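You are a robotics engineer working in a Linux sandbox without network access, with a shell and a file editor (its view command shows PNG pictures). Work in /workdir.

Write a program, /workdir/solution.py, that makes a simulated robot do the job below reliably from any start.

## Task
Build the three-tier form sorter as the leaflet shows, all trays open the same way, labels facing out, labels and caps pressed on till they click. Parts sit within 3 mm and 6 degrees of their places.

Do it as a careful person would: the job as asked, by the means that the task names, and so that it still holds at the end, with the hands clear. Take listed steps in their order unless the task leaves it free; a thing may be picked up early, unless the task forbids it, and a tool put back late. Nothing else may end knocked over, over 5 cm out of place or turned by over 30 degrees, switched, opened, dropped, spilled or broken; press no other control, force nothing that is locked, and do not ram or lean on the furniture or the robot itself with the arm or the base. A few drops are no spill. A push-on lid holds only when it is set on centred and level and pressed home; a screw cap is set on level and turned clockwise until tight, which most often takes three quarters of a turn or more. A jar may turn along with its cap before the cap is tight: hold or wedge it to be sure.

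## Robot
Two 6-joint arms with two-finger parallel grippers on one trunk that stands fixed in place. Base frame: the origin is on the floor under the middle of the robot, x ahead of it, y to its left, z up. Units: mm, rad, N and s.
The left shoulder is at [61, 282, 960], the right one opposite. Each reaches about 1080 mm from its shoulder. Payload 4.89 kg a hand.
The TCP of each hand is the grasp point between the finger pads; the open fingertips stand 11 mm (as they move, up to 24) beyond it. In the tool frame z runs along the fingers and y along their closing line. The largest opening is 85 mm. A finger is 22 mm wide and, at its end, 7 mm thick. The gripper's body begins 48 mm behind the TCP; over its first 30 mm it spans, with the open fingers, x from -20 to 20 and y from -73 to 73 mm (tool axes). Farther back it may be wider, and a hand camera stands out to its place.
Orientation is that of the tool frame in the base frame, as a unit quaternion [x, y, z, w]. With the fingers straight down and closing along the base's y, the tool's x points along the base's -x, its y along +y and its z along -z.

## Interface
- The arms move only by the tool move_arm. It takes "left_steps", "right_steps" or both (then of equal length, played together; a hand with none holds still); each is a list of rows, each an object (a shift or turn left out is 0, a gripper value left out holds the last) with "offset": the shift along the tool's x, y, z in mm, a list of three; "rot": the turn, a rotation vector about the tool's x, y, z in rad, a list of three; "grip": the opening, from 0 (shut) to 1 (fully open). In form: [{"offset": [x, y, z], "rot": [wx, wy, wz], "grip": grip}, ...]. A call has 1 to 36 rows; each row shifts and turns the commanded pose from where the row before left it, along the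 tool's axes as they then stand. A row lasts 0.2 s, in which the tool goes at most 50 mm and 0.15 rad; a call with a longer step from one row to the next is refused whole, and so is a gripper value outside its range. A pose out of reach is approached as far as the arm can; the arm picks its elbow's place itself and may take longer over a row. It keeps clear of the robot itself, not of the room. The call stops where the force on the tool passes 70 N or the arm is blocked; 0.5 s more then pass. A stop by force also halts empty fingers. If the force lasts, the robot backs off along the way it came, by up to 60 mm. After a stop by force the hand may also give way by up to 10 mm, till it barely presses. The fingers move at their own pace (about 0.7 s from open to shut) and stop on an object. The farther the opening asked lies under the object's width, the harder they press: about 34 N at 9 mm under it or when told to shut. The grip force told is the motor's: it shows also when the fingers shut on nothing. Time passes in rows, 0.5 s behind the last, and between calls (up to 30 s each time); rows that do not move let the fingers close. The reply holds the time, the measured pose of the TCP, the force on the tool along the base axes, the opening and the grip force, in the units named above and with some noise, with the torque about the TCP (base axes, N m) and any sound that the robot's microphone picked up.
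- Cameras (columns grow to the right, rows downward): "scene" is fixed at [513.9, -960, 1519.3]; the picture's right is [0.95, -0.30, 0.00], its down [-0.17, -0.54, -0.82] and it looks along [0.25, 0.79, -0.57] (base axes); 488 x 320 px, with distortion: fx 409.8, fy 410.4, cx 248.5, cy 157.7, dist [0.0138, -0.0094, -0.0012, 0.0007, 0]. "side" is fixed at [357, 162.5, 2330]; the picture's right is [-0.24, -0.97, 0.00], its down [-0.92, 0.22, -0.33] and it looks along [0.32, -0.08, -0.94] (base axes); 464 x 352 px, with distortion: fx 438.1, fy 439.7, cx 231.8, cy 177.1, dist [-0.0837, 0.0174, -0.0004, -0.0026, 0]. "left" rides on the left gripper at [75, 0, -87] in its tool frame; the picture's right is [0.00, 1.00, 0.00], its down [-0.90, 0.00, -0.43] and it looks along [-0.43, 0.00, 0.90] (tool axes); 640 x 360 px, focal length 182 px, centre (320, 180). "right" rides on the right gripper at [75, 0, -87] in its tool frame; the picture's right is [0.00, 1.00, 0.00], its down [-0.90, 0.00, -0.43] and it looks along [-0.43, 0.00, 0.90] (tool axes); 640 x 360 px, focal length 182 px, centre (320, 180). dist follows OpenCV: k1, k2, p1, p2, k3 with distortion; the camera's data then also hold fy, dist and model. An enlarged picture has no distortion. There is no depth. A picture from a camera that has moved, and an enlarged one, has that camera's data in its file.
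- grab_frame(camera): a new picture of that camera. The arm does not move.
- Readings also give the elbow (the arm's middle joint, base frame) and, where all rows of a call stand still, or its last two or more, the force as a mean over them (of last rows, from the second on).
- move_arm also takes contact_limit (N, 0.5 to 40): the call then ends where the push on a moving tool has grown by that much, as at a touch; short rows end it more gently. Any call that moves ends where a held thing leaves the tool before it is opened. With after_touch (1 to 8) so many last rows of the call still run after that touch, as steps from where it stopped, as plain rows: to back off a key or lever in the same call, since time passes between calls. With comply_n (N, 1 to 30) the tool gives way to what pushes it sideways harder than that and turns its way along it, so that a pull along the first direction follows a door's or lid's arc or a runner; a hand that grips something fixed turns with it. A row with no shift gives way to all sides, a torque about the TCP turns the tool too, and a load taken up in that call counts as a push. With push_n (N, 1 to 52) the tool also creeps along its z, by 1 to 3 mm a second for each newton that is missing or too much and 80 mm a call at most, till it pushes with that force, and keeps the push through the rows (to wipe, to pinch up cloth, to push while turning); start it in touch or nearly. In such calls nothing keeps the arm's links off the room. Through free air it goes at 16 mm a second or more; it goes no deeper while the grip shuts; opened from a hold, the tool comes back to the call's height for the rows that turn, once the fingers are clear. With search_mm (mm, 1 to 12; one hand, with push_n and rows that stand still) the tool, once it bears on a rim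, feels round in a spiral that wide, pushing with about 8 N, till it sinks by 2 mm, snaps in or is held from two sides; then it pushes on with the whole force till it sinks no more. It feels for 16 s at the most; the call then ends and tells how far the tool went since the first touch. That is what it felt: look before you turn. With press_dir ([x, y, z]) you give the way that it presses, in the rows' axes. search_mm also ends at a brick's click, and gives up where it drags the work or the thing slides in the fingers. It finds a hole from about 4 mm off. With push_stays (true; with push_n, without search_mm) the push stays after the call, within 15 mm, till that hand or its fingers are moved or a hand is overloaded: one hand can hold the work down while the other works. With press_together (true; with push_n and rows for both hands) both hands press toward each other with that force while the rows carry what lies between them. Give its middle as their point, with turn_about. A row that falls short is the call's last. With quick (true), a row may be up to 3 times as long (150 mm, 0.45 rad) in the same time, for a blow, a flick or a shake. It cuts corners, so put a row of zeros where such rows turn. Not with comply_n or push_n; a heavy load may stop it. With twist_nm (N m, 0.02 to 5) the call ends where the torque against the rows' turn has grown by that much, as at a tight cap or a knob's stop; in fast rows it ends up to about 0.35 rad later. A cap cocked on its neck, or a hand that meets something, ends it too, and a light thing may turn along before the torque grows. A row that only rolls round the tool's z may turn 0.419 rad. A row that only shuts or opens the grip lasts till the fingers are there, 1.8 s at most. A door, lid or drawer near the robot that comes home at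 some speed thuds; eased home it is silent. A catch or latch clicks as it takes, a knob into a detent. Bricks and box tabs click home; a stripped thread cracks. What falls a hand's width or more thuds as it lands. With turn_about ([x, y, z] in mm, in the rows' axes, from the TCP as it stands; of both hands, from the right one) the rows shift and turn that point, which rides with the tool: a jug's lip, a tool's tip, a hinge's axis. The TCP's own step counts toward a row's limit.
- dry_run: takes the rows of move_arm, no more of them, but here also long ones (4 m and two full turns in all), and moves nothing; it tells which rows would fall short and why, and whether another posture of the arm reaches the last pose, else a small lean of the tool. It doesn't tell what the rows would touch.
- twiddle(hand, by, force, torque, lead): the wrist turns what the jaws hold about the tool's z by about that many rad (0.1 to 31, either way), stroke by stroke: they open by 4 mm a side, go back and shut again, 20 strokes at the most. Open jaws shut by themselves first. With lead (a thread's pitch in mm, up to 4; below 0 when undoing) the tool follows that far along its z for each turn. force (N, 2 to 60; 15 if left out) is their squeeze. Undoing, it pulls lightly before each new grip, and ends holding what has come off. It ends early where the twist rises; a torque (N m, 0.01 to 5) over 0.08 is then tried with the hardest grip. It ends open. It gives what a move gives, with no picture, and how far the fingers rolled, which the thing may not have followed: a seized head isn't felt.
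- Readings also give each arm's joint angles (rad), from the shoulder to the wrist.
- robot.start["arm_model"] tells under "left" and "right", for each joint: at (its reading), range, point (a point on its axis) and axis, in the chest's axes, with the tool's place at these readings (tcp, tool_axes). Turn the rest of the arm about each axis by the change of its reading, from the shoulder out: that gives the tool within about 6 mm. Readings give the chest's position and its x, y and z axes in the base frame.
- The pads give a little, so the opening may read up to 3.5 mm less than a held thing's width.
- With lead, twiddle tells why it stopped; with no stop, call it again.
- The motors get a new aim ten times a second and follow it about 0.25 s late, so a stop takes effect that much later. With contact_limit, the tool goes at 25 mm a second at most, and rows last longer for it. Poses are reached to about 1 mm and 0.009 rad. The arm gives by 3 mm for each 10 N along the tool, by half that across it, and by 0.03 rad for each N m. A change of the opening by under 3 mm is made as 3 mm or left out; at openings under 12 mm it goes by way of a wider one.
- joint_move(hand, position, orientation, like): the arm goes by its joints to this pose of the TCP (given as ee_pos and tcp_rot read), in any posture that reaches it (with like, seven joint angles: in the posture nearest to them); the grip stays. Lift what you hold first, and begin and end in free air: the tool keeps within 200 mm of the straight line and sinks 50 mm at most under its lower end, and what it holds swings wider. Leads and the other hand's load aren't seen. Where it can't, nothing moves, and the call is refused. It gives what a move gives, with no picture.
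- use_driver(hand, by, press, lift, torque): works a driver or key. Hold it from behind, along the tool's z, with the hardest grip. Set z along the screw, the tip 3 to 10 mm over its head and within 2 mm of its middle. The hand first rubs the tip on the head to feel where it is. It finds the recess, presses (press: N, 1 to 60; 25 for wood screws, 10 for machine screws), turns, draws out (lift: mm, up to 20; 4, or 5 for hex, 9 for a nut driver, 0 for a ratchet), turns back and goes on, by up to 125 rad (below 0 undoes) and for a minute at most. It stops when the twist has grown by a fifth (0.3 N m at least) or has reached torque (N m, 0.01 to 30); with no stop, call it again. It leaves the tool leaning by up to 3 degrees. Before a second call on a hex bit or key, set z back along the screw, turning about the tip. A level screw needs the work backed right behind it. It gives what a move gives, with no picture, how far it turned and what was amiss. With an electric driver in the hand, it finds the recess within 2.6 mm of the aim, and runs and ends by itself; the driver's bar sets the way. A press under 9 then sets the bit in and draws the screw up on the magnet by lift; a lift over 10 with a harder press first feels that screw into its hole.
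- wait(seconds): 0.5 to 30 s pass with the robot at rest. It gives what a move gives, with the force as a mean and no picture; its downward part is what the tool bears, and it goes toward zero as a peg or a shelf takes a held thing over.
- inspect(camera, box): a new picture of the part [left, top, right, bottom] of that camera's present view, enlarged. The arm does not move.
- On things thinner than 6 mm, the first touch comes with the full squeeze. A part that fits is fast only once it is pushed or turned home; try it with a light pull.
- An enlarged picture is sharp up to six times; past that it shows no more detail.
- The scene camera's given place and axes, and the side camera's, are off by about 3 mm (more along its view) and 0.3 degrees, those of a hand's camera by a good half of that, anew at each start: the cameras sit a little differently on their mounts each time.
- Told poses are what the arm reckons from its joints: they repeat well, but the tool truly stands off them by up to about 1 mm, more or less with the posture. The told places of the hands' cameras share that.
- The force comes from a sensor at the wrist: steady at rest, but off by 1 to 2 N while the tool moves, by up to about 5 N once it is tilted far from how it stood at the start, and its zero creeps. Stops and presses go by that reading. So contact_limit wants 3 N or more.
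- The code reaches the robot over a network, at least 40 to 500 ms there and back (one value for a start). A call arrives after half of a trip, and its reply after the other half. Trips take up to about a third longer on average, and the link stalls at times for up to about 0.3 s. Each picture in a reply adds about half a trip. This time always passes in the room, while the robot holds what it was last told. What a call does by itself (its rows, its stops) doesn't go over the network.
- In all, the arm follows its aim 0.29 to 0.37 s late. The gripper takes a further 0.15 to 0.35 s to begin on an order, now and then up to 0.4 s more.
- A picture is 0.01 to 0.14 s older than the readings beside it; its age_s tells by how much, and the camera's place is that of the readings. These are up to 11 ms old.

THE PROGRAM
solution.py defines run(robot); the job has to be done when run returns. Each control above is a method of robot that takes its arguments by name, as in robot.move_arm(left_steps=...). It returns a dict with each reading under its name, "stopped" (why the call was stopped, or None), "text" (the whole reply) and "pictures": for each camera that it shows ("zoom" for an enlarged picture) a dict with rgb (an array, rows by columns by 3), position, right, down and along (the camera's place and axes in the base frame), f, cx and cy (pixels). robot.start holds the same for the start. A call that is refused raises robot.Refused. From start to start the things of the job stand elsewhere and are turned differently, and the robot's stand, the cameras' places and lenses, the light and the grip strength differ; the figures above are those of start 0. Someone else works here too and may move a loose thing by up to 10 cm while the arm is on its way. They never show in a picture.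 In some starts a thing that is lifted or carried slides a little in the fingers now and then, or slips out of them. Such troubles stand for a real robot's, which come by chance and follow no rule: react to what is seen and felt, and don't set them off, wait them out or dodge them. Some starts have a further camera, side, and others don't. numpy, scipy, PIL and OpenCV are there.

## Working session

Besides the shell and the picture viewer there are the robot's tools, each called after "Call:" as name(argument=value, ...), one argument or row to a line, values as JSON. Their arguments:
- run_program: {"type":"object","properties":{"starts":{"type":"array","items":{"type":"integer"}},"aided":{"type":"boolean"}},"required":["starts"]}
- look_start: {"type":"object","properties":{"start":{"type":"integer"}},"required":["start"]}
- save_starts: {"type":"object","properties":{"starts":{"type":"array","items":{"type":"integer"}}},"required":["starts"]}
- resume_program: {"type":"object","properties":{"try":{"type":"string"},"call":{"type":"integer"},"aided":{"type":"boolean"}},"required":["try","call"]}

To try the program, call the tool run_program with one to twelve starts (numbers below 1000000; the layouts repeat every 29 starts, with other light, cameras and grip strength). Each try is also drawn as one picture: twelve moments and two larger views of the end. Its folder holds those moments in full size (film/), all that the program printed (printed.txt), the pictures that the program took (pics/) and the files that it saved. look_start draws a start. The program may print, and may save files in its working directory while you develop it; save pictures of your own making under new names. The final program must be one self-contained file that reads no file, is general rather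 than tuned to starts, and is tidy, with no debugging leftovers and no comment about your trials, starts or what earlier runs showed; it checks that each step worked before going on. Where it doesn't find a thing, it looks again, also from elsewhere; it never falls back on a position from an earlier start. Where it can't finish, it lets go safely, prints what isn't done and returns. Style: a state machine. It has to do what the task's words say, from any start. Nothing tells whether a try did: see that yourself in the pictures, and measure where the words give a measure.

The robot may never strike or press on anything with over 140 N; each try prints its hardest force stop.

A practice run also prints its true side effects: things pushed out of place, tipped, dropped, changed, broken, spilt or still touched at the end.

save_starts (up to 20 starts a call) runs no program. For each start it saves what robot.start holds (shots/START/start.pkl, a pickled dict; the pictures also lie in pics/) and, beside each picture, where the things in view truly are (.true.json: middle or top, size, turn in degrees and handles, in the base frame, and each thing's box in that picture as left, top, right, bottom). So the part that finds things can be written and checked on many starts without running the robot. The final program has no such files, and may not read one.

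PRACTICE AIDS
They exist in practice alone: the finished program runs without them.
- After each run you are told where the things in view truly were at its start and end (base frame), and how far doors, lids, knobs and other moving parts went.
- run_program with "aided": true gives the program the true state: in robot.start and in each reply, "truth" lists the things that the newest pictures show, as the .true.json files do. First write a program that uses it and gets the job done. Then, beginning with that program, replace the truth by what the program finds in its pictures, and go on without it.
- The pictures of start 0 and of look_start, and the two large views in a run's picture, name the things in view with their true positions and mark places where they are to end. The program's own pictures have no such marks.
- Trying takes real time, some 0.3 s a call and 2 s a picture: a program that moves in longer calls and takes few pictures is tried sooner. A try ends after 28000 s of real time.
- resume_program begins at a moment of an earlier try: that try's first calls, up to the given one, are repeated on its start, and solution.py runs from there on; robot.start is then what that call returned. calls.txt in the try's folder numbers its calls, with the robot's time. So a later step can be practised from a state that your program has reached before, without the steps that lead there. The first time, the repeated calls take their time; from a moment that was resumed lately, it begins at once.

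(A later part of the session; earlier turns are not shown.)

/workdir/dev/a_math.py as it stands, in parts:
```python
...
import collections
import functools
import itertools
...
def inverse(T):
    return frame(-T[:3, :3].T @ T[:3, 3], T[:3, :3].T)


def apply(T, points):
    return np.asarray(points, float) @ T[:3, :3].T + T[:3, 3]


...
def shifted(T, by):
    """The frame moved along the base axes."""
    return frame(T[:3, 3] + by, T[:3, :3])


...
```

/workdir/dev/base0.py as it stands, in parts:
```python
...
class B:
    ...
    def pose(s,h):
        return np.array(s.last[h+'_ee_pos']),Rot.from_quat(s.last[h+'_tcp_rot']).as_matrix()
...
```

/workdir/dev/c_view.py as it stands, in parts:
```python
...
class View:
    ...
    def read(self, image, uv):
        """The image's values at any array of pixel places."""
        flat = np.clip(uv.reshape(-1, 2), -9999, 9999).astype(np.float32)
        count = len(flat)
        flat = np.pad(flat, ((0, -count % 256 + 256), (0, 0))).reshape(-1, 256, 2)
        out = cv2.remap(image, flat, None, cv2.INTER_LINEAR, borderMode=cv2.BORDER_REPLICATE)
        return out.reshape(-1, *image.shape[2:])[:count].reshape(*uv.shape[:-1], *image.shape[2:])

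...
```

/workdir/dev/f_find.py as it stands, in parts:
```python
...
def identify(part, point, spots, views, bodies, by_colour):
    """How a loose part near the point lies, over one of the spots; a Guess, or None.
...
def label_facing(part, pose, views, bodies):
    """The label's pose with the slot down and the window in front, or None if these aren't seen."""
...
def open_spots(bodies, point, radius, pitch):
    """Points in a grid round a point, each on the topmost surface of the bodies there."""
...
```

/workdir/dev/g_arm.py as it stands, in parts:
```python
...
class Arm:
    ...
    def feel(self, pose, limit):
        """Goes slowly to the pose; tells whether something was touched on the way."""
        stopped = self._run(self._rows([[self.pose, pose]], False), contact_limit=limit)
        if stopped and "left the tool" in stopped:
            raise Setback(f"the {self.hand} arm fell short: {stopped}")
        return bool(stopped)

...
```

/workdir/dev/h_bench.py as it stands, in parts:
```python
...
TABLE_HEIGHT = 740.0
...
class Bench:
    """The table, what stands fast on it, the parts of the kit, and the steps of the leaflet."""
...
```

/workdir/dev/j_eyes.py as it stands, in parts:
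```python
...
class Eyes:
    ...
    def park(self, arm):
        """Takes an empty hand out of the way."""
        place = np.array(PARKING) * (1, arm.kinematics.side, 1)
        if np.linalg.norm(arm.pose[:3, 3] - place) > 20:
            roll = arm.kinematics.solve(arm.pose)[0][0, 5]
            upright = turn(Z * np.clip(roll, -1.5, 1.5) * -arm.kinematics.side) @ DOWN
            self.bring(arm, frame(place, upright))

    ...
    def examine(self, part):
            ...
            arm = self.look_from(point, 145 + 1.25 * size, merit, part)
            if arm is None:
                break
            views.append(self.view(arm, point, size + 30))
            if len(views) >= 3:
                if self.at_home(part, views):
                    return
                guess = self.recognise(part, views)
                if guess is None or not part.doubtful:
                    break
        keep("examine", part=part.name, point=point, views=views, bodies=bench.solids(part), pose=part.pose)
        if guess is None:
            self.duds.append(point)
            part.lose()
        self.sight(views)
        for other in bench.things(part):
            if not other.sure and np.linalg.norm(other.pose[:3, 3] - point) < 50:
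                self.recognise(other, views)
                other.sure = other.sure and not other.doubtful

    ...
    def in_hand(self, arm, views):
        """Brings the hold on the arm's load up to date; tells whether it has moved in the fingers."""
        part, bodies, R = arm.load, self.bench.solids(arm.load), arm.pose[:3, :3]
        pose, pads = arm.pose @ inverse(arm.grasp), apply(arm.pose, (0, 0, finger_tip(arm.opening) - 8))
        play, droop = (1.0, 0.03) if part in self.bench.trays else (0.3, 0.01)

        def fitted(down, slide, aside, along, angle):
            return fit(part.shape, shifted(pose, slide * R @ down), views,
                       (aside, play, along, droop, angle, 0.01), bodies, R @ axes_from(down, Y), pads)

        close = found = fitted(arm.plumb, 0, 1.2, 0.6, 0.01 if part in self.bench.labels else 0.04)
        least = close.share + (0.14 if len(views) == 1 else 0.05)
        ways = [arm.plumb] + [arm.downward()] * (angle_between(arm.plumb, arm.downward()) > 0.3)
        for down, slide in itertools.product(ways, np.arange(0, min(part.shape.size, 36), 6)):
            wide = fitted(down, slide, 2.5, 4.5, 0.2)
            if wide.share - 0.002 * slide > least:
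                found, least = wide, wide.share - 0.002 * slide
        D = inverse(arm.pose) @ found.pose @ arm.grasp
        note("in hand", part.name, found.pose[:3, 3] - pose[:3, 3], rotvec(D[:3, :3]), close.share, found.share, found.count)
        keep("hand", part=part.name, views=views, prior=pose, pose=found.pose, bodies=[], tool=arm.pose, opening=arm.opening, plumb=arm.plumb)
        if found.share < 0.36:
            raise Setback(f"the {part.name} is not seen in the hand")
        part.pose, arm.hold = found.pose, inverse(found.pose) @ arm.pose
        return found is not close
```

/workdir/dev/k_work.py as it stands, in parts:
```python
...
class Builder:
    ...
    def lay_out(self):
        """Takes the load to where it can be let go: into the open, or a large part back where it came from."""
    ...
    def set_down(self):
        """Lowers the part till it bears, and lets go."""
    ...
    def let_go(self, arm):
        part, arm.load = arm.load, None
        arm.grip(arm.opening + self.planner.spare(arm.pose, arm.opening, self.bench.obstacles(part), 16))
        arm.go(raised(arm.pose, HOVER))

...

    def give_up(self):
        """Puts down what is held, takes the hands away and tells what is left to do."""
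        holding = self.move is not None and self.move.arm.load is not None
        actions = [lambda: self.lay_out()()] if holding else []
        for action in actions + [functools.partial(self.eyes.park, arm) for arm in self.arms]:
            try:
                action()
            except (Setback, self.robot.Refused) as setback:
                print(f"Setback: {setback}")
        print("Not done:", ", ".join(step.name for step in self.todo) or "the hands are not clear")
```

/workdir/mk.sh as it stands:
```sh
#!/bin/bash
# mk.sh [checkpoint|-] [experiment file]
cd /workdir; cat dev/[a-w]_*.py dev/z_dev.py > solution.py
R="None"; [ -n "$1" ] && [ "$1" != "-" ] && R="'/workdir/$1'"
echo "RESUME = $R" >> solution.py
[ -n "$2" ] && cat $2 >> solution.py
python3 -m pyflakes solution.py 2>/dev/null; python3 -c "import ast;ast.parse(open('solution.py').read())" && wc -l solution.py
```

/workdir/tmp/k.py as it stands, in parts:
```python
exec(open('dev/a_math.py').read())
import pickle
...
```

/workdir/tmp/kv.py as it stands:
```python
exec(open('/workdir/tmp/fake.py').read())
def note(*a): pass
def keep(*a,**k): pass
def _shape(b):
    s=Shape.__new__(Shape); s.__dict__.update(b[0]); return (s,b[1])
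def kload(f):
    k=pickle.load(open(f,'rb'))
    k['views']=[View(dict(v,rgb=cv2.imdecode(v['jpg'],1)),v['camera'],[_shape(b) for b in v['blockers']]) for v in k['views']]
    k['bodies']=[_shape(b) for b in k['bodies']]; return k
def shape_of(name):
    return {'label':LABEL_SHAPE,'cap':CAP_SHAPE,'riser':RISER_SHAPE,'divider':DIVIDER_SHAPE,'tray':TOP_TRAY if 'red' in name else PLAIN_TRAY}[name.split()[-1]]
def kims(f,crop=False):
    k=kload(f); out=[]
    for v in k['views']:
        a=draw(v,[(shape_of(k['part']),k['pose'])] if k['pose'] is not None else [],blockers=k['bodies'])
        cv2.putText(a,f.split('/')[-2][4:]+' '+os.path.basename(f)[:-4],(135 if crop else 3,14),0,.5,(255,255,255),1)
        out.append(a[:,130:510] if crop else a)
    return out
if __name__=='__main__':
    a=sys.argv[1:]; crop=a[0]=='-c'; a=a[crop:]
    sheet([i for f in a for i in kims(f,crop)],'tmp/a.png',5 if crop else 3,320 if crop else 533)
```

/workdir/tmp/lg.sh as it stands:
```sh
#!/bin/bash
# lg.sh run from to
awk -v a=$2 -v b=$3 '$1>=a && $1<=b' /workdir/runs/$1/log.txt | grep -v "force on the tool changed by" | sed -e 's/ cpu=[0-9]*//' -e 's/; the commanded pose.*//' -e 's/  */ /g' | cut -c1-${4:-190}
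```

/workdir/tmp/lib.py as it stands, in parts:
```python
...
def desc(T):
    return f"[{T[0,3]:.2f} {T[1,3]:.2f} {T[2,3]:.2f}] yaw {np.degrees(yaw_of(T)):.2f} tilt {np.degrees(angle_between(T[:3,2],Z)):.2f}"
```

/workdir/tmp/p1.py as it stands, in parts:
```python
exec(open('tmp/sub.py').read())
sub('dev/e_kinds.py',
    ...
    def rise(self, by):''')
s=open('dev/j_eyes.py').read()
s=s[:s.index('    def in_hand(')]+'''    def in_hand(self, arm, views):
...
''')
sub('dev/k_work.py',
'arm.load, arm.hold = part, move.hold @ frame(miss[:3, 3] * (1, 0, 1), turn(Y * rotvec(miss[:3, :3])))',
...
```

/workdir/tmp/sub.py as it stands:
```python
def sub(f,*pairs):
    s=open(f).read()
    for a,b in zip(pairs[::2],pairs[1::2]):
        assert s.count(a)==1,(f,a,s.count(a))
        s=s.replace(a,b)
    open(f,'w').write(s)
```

```bash
cd /workdir && python3 - <<'EOF'
exec(open('tmp/sub.py').read())
sub('dev/j_eyes.py','''            if wide.share - 0.002 * slide > least:
                found, least = wide, wide.share - 0.002 * slide
''','''            sunk = (apply(wide.pose @ inverse(pose), pads) - pads) @ R @ down
            worth = wide.share - max(0.002 * sunk, -0.04 * sunk)
            if worth > least:
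                found, least = wide, worth
''')
EOF
cat > tmp/t26.py <<'EOF'
exec(open('/workdir/tmp/kv.py').read().split("if __name__")[0])
B=Bench()
for f in sorted(glob.glob('/workdir/runs/022_start*/k*_examine.pkl')):
    k=pickle.load(open(f,'rb'))
    if sys.argv[1] not in k['part'] or len(k['views'])<2 or k['pose'] is None: continue
    k=kload(f); p=next(q for q in B.parts if q.name==k['part'])
    if 'label' in p.name:
        F=label_facing(p,k['pose'],k['views'],k['bodies'])
        if F is None or np.abs(F-k['pose']).max()>.1: print(f[-26:-12],p.name,None if F is None else np.diag(F[:3,:3].T@k['pose'][:3,:3]),desc(k['pose']))
        else: print('.',end='')
        continue
    g=identify(p,k['point'],open_spots(k['bodies'],k['point'],p.shape.size+25,3),k['views'],k['bodies'],True)
    print(f[-26:-12],desc(k['pose']),'->',g and (desc(g.pose),round(g.merit,2),round(g.margin,2),g.flat))
EOF
python3 tmp/t26.py cap & python3 tmp/t26.py label > tmp/o.txt; wait; cat tmp/o.txt
```

```text
_start13/k0374 [790.20 379.69 757.00] yaw -164.15 tilt 90.00 -> ('[790.20 379.70 757.17] yaw 104.90 tilt 89.95', np.float64(2.46), np.float64(0.36), False)
_start13/k0390 [693.16 320.19 757.00] yaw -86.21 tilt 90.00 -> ('[693.20 320.19 756.64] yaw -171.23 tilt 90.00', np.float64(2.49), np.float64(0.33), True)
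_start13/k0408 [692.06 315.57 757.00] yaw -147.48 tilt 90.00 -> ('[692.00 315.56 756.85] yaw -116.16 tilt 89.41', np.float64(2.42), np.float64(0.45), True)
_start13/k0462 [962.80 338.56 749.00] yaw 11.15 tilt 90.00 -> ('[962.86 338.52 748.08] yaw 75.13 tilt 90.32', np.float64(2.43), np.float64(0.43), True)
_start13/k0480 [692.17 314.05 757.00] yaw -147.81 tilt 90.00 -> ('[692.12 314.06 756.79] yaw -34.77 tilt 90.22', np.float64(2.46), np.float64(0.38), True)
_start14/k0361 [861.01 323.50 767.09] yaw 0.00 tilt 0.00 -> None
_start14/k0367 [890.66 299.60 770.88] yaw 0.00 tilt 0.00 -> None
_start14/k0373 [946.52 276.71 749.00] yaw -134.89 tilt 90.00 -> ('[946.52 276.75 748.61] yaw -25.42 tilt 90.50', np.float64(2.47), np.float64(0.49), True)
_start14/k0399 [677.97 296.94 755.00] yaw -127.07 tilt 180.00 -> ('[677.82 296.93 754.48] yaw 0.57 tilt 178.79', np.float64(2.49), np.float64(2.49), True)
_start14/k0412 [677.97 296.94 755.00] yaw -127.07 tilt 180.00 -> None
_start14/k0418 [715.96 237.94 755.00] yaw -11.68 tilt 180.00 -> ('[715.88 237.83 754.36] yaw -7.69 tilt 179.20', np.float64(2.63), np.float64(0.63), True)
_start14/k0436 [689.92 304.32 757.00] yaw 29.01 tilt 90.00 -> ('[689.93 304.35 756.68] yaw 41.52 tilt 89.65', np.float64(2.52), np.float64(0.5), True)
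_start14/k0491 [958.21 222.68 749.00] yaw -49.56 tilt 90.00 -> ('[958.25 222.70 748.93] yaw -160.62 tilt 90.57', np.float64(2.46), np.float64(0.4), True)
_start14/k0509 [690.85 303.72 757.00] yaw -149.72 tilt 90.00 -> ('[690.79 303.81 756.71] yaw -60.34 tilt 91.00', np.float64(2.43), np.float64(0.62), False)
_start14/k0540 [800.60 -410.00 757.00] yaw -27.58 tilt 90.00 -> ('[800.65 -409.98 756.83] yaw -107.81 tilt 90.44', np.float64(2.11), np.float64(0.19), False)
_start14/k0557 [617.97 -244.52 749.00] yaw 62.76 tilt 90.00 -> ('[618.25 -244.56 748.36] yaw -17.59 tilt 89.87', np.float64(2.41), np.float64(0.4), True)
_start14/k0575 [620.53 -244.08 749.00] yaw -30.34 tilt 90.00 -> ('[620.55 -244.08 749.01] yaw -121.54 tilt 87.72', np.float64(2.37), np.float64(0.3), False)
_start16/k0490 [980.85 272.05 749.00] yaw 78.78 tilt 90.00 -> ('[981.05 272.05 748.68] yaw 159.84 tilt 90.09', np.float64(2.38), np.float64(0.3), True)
_start16/k0507 [652.25 29.05 749.00] yaw -113.90 tilt 90.00 -> ('[652.26 29.21 748.89] yaw -4.42 tilt 90.67', np.float64(2.48), np.float64(0.44), True)
_start16/k0562 [919.29 105.60 769.55] yaw 0.00 tilt 0.00 -> None
_start16/k0603 [932.07 18.45 762.28] yaw 0.00 tilt 0.00 -> None
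_start16/k0609 [961.72 16.22 760.94] yaw 0.00 tilt 0.00 -> None
_start16/k0619 [1024.85 346.51 749.00] yaw 56.09 tilt 90.00 -> ('[1024.93 346.51 749.26] yaw -61.22 tilt 89.68', np.float64(2.5), np.float64(0.41), True)
_start16/k0638 [650.19 35.78 749.00] yaw 175.50 tilt 90.00 -> ('[650.08 35.84 748.73] yaw -139.92 tilt 89.82', np.float64(2.46), np.float64(0.44), True)
_start16/k0666 [659.43 36.00 751.72] yaw 175.89 tilt 51.98 -> ('[659.43 35.99 751.74] yaw 60.86 tilt 52.00', np.float64(2.37), np.float64(0.26), False)
_start16/k0682 [649.46 35.06 751.68] yaw 122.91 tilt 53.61 -> ('[649.46 35.06 751.68] yaw 87.74 tilt 53.58', np.float64(2.37), np.float64(0.22), False)
_start17/k0403 [911.91 496.63 749.00] yaw -47.68 tilt 90.00 -> ('[911.91 496.63 748.59] yaw 41.80 tilt 90.86', np.float64(2.27), np.float64(0.28), False)
_start17/k0419 [667.16 307.59 757.00] yaw -27.71 tilt 90.00 -> ('[667.16 307.59 756.57] yaw 142.82 tilt 90.64', np.float64(2.43), np.float64(0.45), True)
_start17/k0437 [669.93 309.77 757.00] yaw 35.29 tilt 90.00 -> ('[669.92 309.77 756.60] yaw -54.45 tilt 89.56', np.float64(2.39), np.float64(0.39), False)
_start17/k0484 [906.74 -236.81 755.00] yaw -117.13 tilt 180.00 -> ('[906.81 -236.78 754.50] yaw 12.58 tilt 179.27', np.float64(2.76), np.float64(0.69), True)
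_start17/k0508 [844.93 -247.92 755.00] yaw 114.17 tilt 180.00 -> ('[844.91 -247.94 754.87] yaw 2.71 tilt 179.80', np.float64(2.72), np.float64(0.75), True)
_start17/k0526 [718.35 -214.16 757.00] yaw 155.76 tilt 90.00 -> ('[718.35 -214.17 757.00] yaw -112.90 tilt 89.44', np.float64(2.58), np.float64(0.46), False)
_start17/k0557 [935.58 403.39 749.00] yaw -117.75 tilt 90.00 -> ('[935.57 403.35 748.04] yaw -6.90 tilt 89.63', np.float64(2.43), np.float64(0.4), True)
_start17/k0575 [667.69 309.92 757.00] yaw -145.55 tilt 90.00 -> ('[667.71 309.92 756.65] yaw -8.30 tilt 91.10', np.float64(2.45), np.float64(0.45), True)
_start17/k0605 [911.94 -345.33 757.00] yaw -151.87 tilt 90.00 -> ('[911.97 -345.36 756.56] yaw -19.44 tilt 91.03', np.float64(2.51), np.float64(0.62), True)
_start17/k0623 [717.54 -213.63 757.00] yaw -24.29 tilt 90.00 -> ('[717.48 -213.59 756.62] yaw 121.85 tilt 88.78', np.float64(2.6), np.float64(0.55), True)
_start19/k0357 [890.89 388.22 766.36] yaw 0.00 tilt 0.00 -> None
_start19/k0363 [1003.21 462.42 749.00] yaw -146.09 tilt 90.00 -> ('[1002.46 461.77 745.94] yaw 6.95 tilt 179.27', np.float64(2.06), np.float64(0.08), True)
_start19/k0381 [716.49 313.25 757.00] yaw -32.35 tilt 90.00 -> ('[716.60 313.24 756.88] yaw -122.48 tilt 89.95', np.float64(2.35), np.float64(0.31), False)
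_start19/k0437 [995.17 373.03 749.00] yaw -61.89 tilt 90.00 -> ('[995.14 372.88 748.59] yaw -94.04 tilt 90.99', np.float64(2.4), np.float64(0.5), True)
_start19/k0455 [715.13 308.14 757.00] yaw 149.45 tilt 90.00 -> ('[715.16 308.13 756.51] yaw 33.95 tilt 90.40', np.float64(2.38), np.float64(0.3), True)
_start20/k0455 [850.09 342.29 768.07] yaw 0.00 tilt 0.00 -> None
_start20/k0461 [700.67 347.24 769.83] yaw 0.00 tilt 0.00 -> None
_start20/k0523 [965.50 229.55 749.00] yaw -112.46 tilt 90.00 -> ('[965.39 229.41 748.21] yaw -9.78 tilt 90.51', np.float64(2.53), np.float64(0.55), True)
_start20/k0541 [673.47 235.95 757.00] yaw -149.22 tilt 90.00 -> ('[673.45 235.92 756.80] yaw 121.36 tilt 89.99', np.float64(2.56), np.float64(0.54), True)
_start20/k0574 [965.74 411.22 749.00] yaw 164.68 tilt 90.00 -> ('[965.72 411.25 748.56] yaw 101.47 tilt 89.74', np.float64(2.54), np.float64(0.56), True)
_start20/k0592 [670.84 239.18 757.00] yaw -148.87 tilt 90.00 -> ('[670.80 239.16 756.68] yaw -55.20 tilt 90.03', np.float64(2.62), np.float64(0.59), True)
_start22/k0514 [878.67 489.14 757.00] yaw 4.43 tilt 90.00 -> ('[878.78 489.16 756.05] yaw 82.12 tilt 89.84', np.float64(2.39), np.float64(0.46), True)
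_start22/k0531 [677.66 75.00 749.00] yaw -119.12 tilt 90.00 -> ('[677.63 74.95 747.81] yaw -62.95 tilt 90.08', np.float64(2.44), np.float64(0.47), True)
_start22/k0549 [662.47 195.15 749.00] yaw 34.56 tilt 90.00 -> ('[662.50 195.20 748.26] yaw 107.25 tilt 90.23', np.float64(2.48), np.float64(0.41), True)
_start22/k0607 [913.15 433.68 772.63] yaw 0.00 tilt 0.00 -> None
_start22/k0613 [966.33 469.25 749.00] yaw 109.78 tilt 90.00 -> ('[966.30 469.24 748.54] yaw 20.83 tilt 90.00', np.float64(2.48), np.float64(0.45), True)
_start22/k0629 [676.32 75.10 749.00] yaw -80.96 tilt 90.00 -> ('[676.31 74.95 748.34] yaw -172.27 tilt 91.87', np.float64(2.26), np.float64(0.2), False)
_start22/k0661 [936.21 -223.97 757.00] yaw -59.26 tilt 90.00 -> ('[936.19 -224.05 757.93] yaw -38.62 tilt 89.53', np.float64(2.48), np.float64(0.44), True)
_start22/k0679 [716.56 -376.73 749.00] yaw 35.00 tilt 90.00 -> ('[716.57 -376.71 749.00] yaw 129.88 tilt 89.95', np.float64(2.49), np.float64(0.38), True)
_start24/k0380 [962.76 427.09 749.00] yaw -148.50 tilt 90.00 -> ('[962.66 427.08 749.11] yaw -164.92 tilt 89.18', np.float64(2.47), np.float64(0.47), True)
_start24/k0398 [649.59 134.58 749.00] yaw -149.09 tilt 90.00 -> ('[649.60 134.58 748.52] yaw 68.24 tilt 90.13', np.float64(2.49), np.float64(0.33), True)
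_start24/k0452 [847.40 -300.58 757.00] yaw -107.60 tilt 90.00 -> ('[847.40 -300.57 757.26] yaw -3.20 tilt 89.98', np.float64(2.54), np.float64(0.54), True)
_start24/k0470 [649.75 -58.19 749.00] yaw 1.46 tilt 90.00 -> ('[649.74 -58.18 748.91] yaw 132.91 tilt 89.53', np.float64(2.56), np.float64(0.61), True)
_start24/k0504 [972.03 263.00 749.00] yaw -68.21 tilt 90.00 -> ('[971.98 262.96 749.06] yaw -31.24 tilt 89.24', np.float64(2.37), np.float64(0.37), True)
_start24/k0520 [635.34 135.07 749.00] yaw -76.36 tilt 90.00 -> ('[635.33 135.07 748.88] yaw 101.92 tilt 90.40', np.float64(2.57), np.float64(0.55), True)
_start24/k0539 [651.43 -56.92 749.00] yaw -28.69 tilt 90.00 -> ('[651.48 -56.95 749.15] yaw 29.95 tilt 90.75', np.float64(2.6), np.float64(0.58), True)
_start26/k0488 [911.62 394.45 759.98] yaw -62.46 tilt 179.52 -> ('[911.63 394.47 763.66] yaw -3.06 tilt 0.56', np.float64(2.59), np.float64(0.5), True)
_start26/k0512 [679.41 192.07 749.00] yaw -150.22 tilt 90.00 -> ('[679.30 191.78 748.39] yaw -62.74 tilt 90.06', np.float64(2.44), np.float64(0.47), True)
_start26/k0562 [896.54 -181.03 759.58] yaw -102.65 tilt 179.37 -> ('[896.52 -180.95 763.32] yaw -9.96 tilt 0.98', np.float64(2.59), np.float64(0.63), True)
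_start26/k0585 [688.79 -451.84 749.00] yaw 121.22 tilt 90.00 -> ('[688.77 -451.84 747.98] yaw -17.57 tilt 89.24', np.float64(2.52), np.float64(0.62), True)
_start26/k0602 [688.58 -451.57 749.00] yaw -58.39 tilt 90.00 -> ('[688.56 -451.54 748.86] yaw 110.23 tilt 90.67', np.float64(2.5), np.float64(0.5), True)
_start26/k0651 [905.55 150.82 841.48] yaw 0.00 tilt 0.00 -> ('[907.62 142.43 849.63] yaw 72.39 tilt 61.53', np.float64(0.41), np.float64(0.32), False)
_start26/k0657 [803.22 306.95 759.45] yaw -97.36 tilt 179.86 -> ('[803.17 306.97 763.14] yaw 1.60 tilt 1.07', np.float64(2.54), np.float64(0.31), True)
_start26/k0682 [662.06 175.75 749.00] yaw 33.09 tilt 90.00 -> ('[662.04 175.75 748.80] yaw 146.98 tilt 89.81', np.float64(2.55), np.float64(0.4), True)
_start26/k0713 [932.65 -345.68 757.00] yaw -154.05 tilt 90.00 -> ('[932.64 -345.68 756.70] yaw 33.88 tilt 90.48', np.float64(2.28), np.float64(0.4), True)
_start26/k0729 [683.02 -441.61 749.00] yaw -83.16 tilt 90.00 -> ('[683.08 -441.71 748.58] yaw -133.36 tilt 89.48', np.float64(2.5), np.float64(0.51), True)
_start27/k0371 [863.76 338.64 757.00] yaw 149.51 tilt 90.00 -> ('[863.73 338.64 755.88] yaw -28.10 tilt 90.72', np.float64(2.6), np.float64(0.74), True)
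_start27/k0390 [713.90 256.87 757.00] yaw -35.12 tilt 90.00 -> ('[714.03 256.74 755.93] yaw 54.43 tilt 90.39', np.float64(2.52), np.float64(0.65), False)
_start27/k0472 [959.82 239.79 749.00] yaw -145.91 tilt 90.00 -> ('[959.82 239.79 748.28] yaw 15.56 tilt 89.08', np.float64(2.53), np.float64(0.56), True)
_start27/k0491 [712.63 253.53 757.00] yaw -35.05 tilt 90.00 -> ('[712.62 253.53 755.82] yaw 54.99 tilt 90.03', np.float64(2.51), np.float64(0.61), False)
_start28/k0376 [1064.32 400.75 749.00] yaw -75.65 tilt 90.00 -> ('[1064.17 400.65 748.49] yaw 96.91 tilt 88.06', np.float64(2.39), np.float64(0.38), True)
_start28/k0393 [691.83 76.33 749.00] yaw -102.44 tilt 90.00 -> ('[691.80 76.25 747.96] yaw -172.22 tilt 90.51', np.float64(2.58), np.float64(0.35), True)
._start13/k0168 green label [-1. -1.  1.] [855.46 486.61 753.75] yaw -24.25 tilt 90.00
...._start14/k0320 red label None [731.64 437.15 753.75] yaw 147.61 tilt 90.00
._start16/k0169 green label [ 1. -1. -1.] [722.75 397.87 753.75] yaw -109.92 tilt 90.00
........._start20/k0063 blue label None [626.69 111.90 745.75] yaw -147.73 tilt 90.00
.........._start25/k0060 blue label None [1039.28 373.39 745.75] yaw 11.33 tilt 90.00
.._start25/k0095 blue label None [1039.26 373.65 745.75] yaw -55.21 tilt 90.00
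.._start25/k0128 blue label None [1039.29 373.50 745.75] yaw -116.55 tilt 90.00
......._start27/k0322 red label None [819.62 526.73 745.75] yaw -93.41 tilt 90.00
....
```

```bash
cd /workdir && tmp/lg.sh 022_start13 160 200 200 | grep -E "recog|move |laid|down"; python3 tmp/kv.py -c runs/022_start13/k0168_examine.pkl runs/022_start14/k0320_examine.pkl runs/022_start20/k0063_examine.pkl runs/022_start27/k0322_examine.pkl
```

```text
 164 recognised green label <855.4 486.7 753.8 x[0. 0. 1.] z[-0.85 -0.52 0. ]> 2.79 2.79 True True
 166 recognised green label <855.4 486.7 753.8 x[ 0. 0. -1.] z[0.85 0.52 0. ]> 2.82 0.71 True True
 168 recognised green label <855.5 486.6 753.8 x[ 0. -0. -1.] z[0.85 0.52 0. ]> 2.83 0.71 True True
 168 move green label left 2.62 19.60 False <867.8 466.4 777.2 x[-0.48 0.79 0.38] z[-0.2 0.33 -0.92]> None
 175 == set_down t=365
 176 laid True [-0.2 0.4 -1.7] [-0.005 0.001 0.0] [-1.0 1.2 0.0]
 184 recognised green label <692.1 316.6 753.8 x[0. 0. 1.] z[-0.04 1. -0. ]> 2.86 0.85 True False
 184 move green label left 2.01 57.60 False <692.1 316.6 772.9 x[-0.04 1. -0. ] z[-0. -0. -1.]> <692.8 316.1 753.8 x[0. 0. 1.] z[-0.85 -0.52 0. ]>
 192 == set_down t=407
 194 laid True [0.3 -0.2 -1.0] [-0.001 -0.006 0.006] [0.1 -0.1 -0.1]
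 196 move green label left 3.65 57.60 True <681.1 309.0 772.5 x[0.47 0.29 0.83] z[ 0.71 0.43 -0.56]> <686.8 34.7 842.0 x[ 1. -0.06 0. ] z[0. 0. 1.]>
```

View /workdir/tmp/a.png

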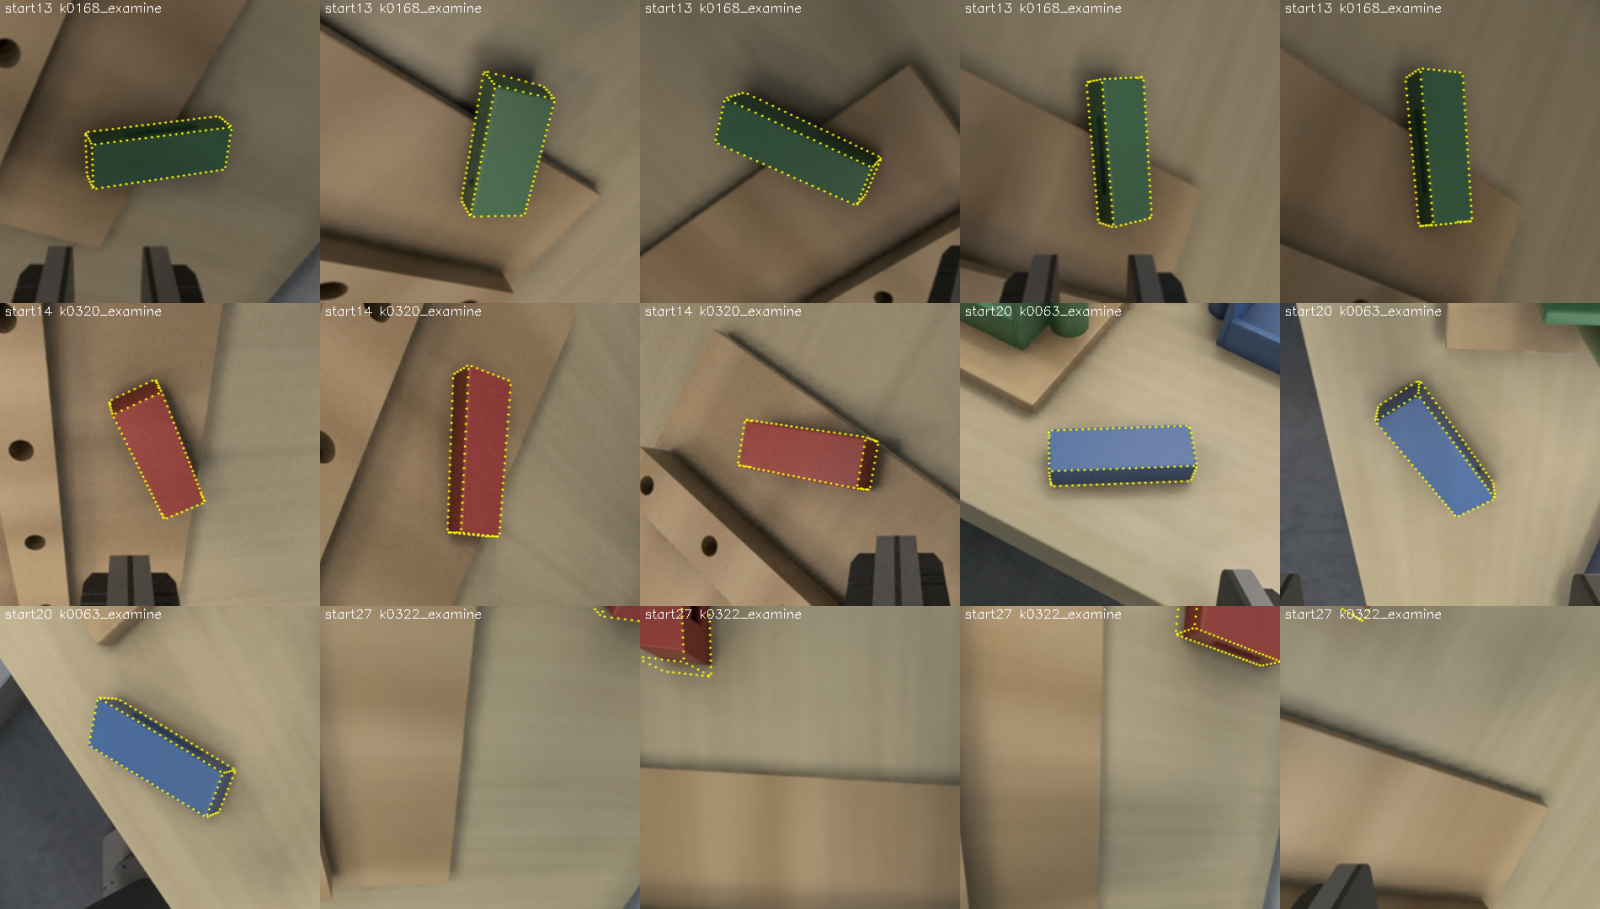

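```bash
cd /workdir && python3 - <<'EOF'
exec(open('tmp/sub.py').read())
sub('dev/j_eyes.py','''                if guess is None or not part.doubtful:
                    break
''','''                if guess is None or not part.doubtful:
                    break
                point = part.pose[:3, 3]
''')
s=open('dev/k_work.py').read()
s=s[:s.index('    def give_up(')]+'''    def give_up(self):
        """Puts down what is held, takes the hands away and tells what is left to do."""
        regardless = contextlib.suppress(Setback, self.robot.Refused)
        for arm in self.arms:
            with regardless:
                if arm.load is not None:
                    self.lay_out()
                    self.set_down()
            with regardless:
                if arm.load is not None:
                    arm.feel(shifted(arm.pose, (TABLE_HEIGHT - arm.pose[2, 3]) * Z), 4)
                    self.let_go(arm)
        for arm in self.arms:
            with regardless:
                self.eyes.park(arm)
        print("Not done:", ", ".join(step.name for step in self.todo) or "the hands are not clear")
'''
open('dev/k_work.py','w').write(s)
sub('dev/a_math.py','import functools','import contextlib\nimport functools')
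EOF
./mk.sh -
```

```text
2561 solution.py
```

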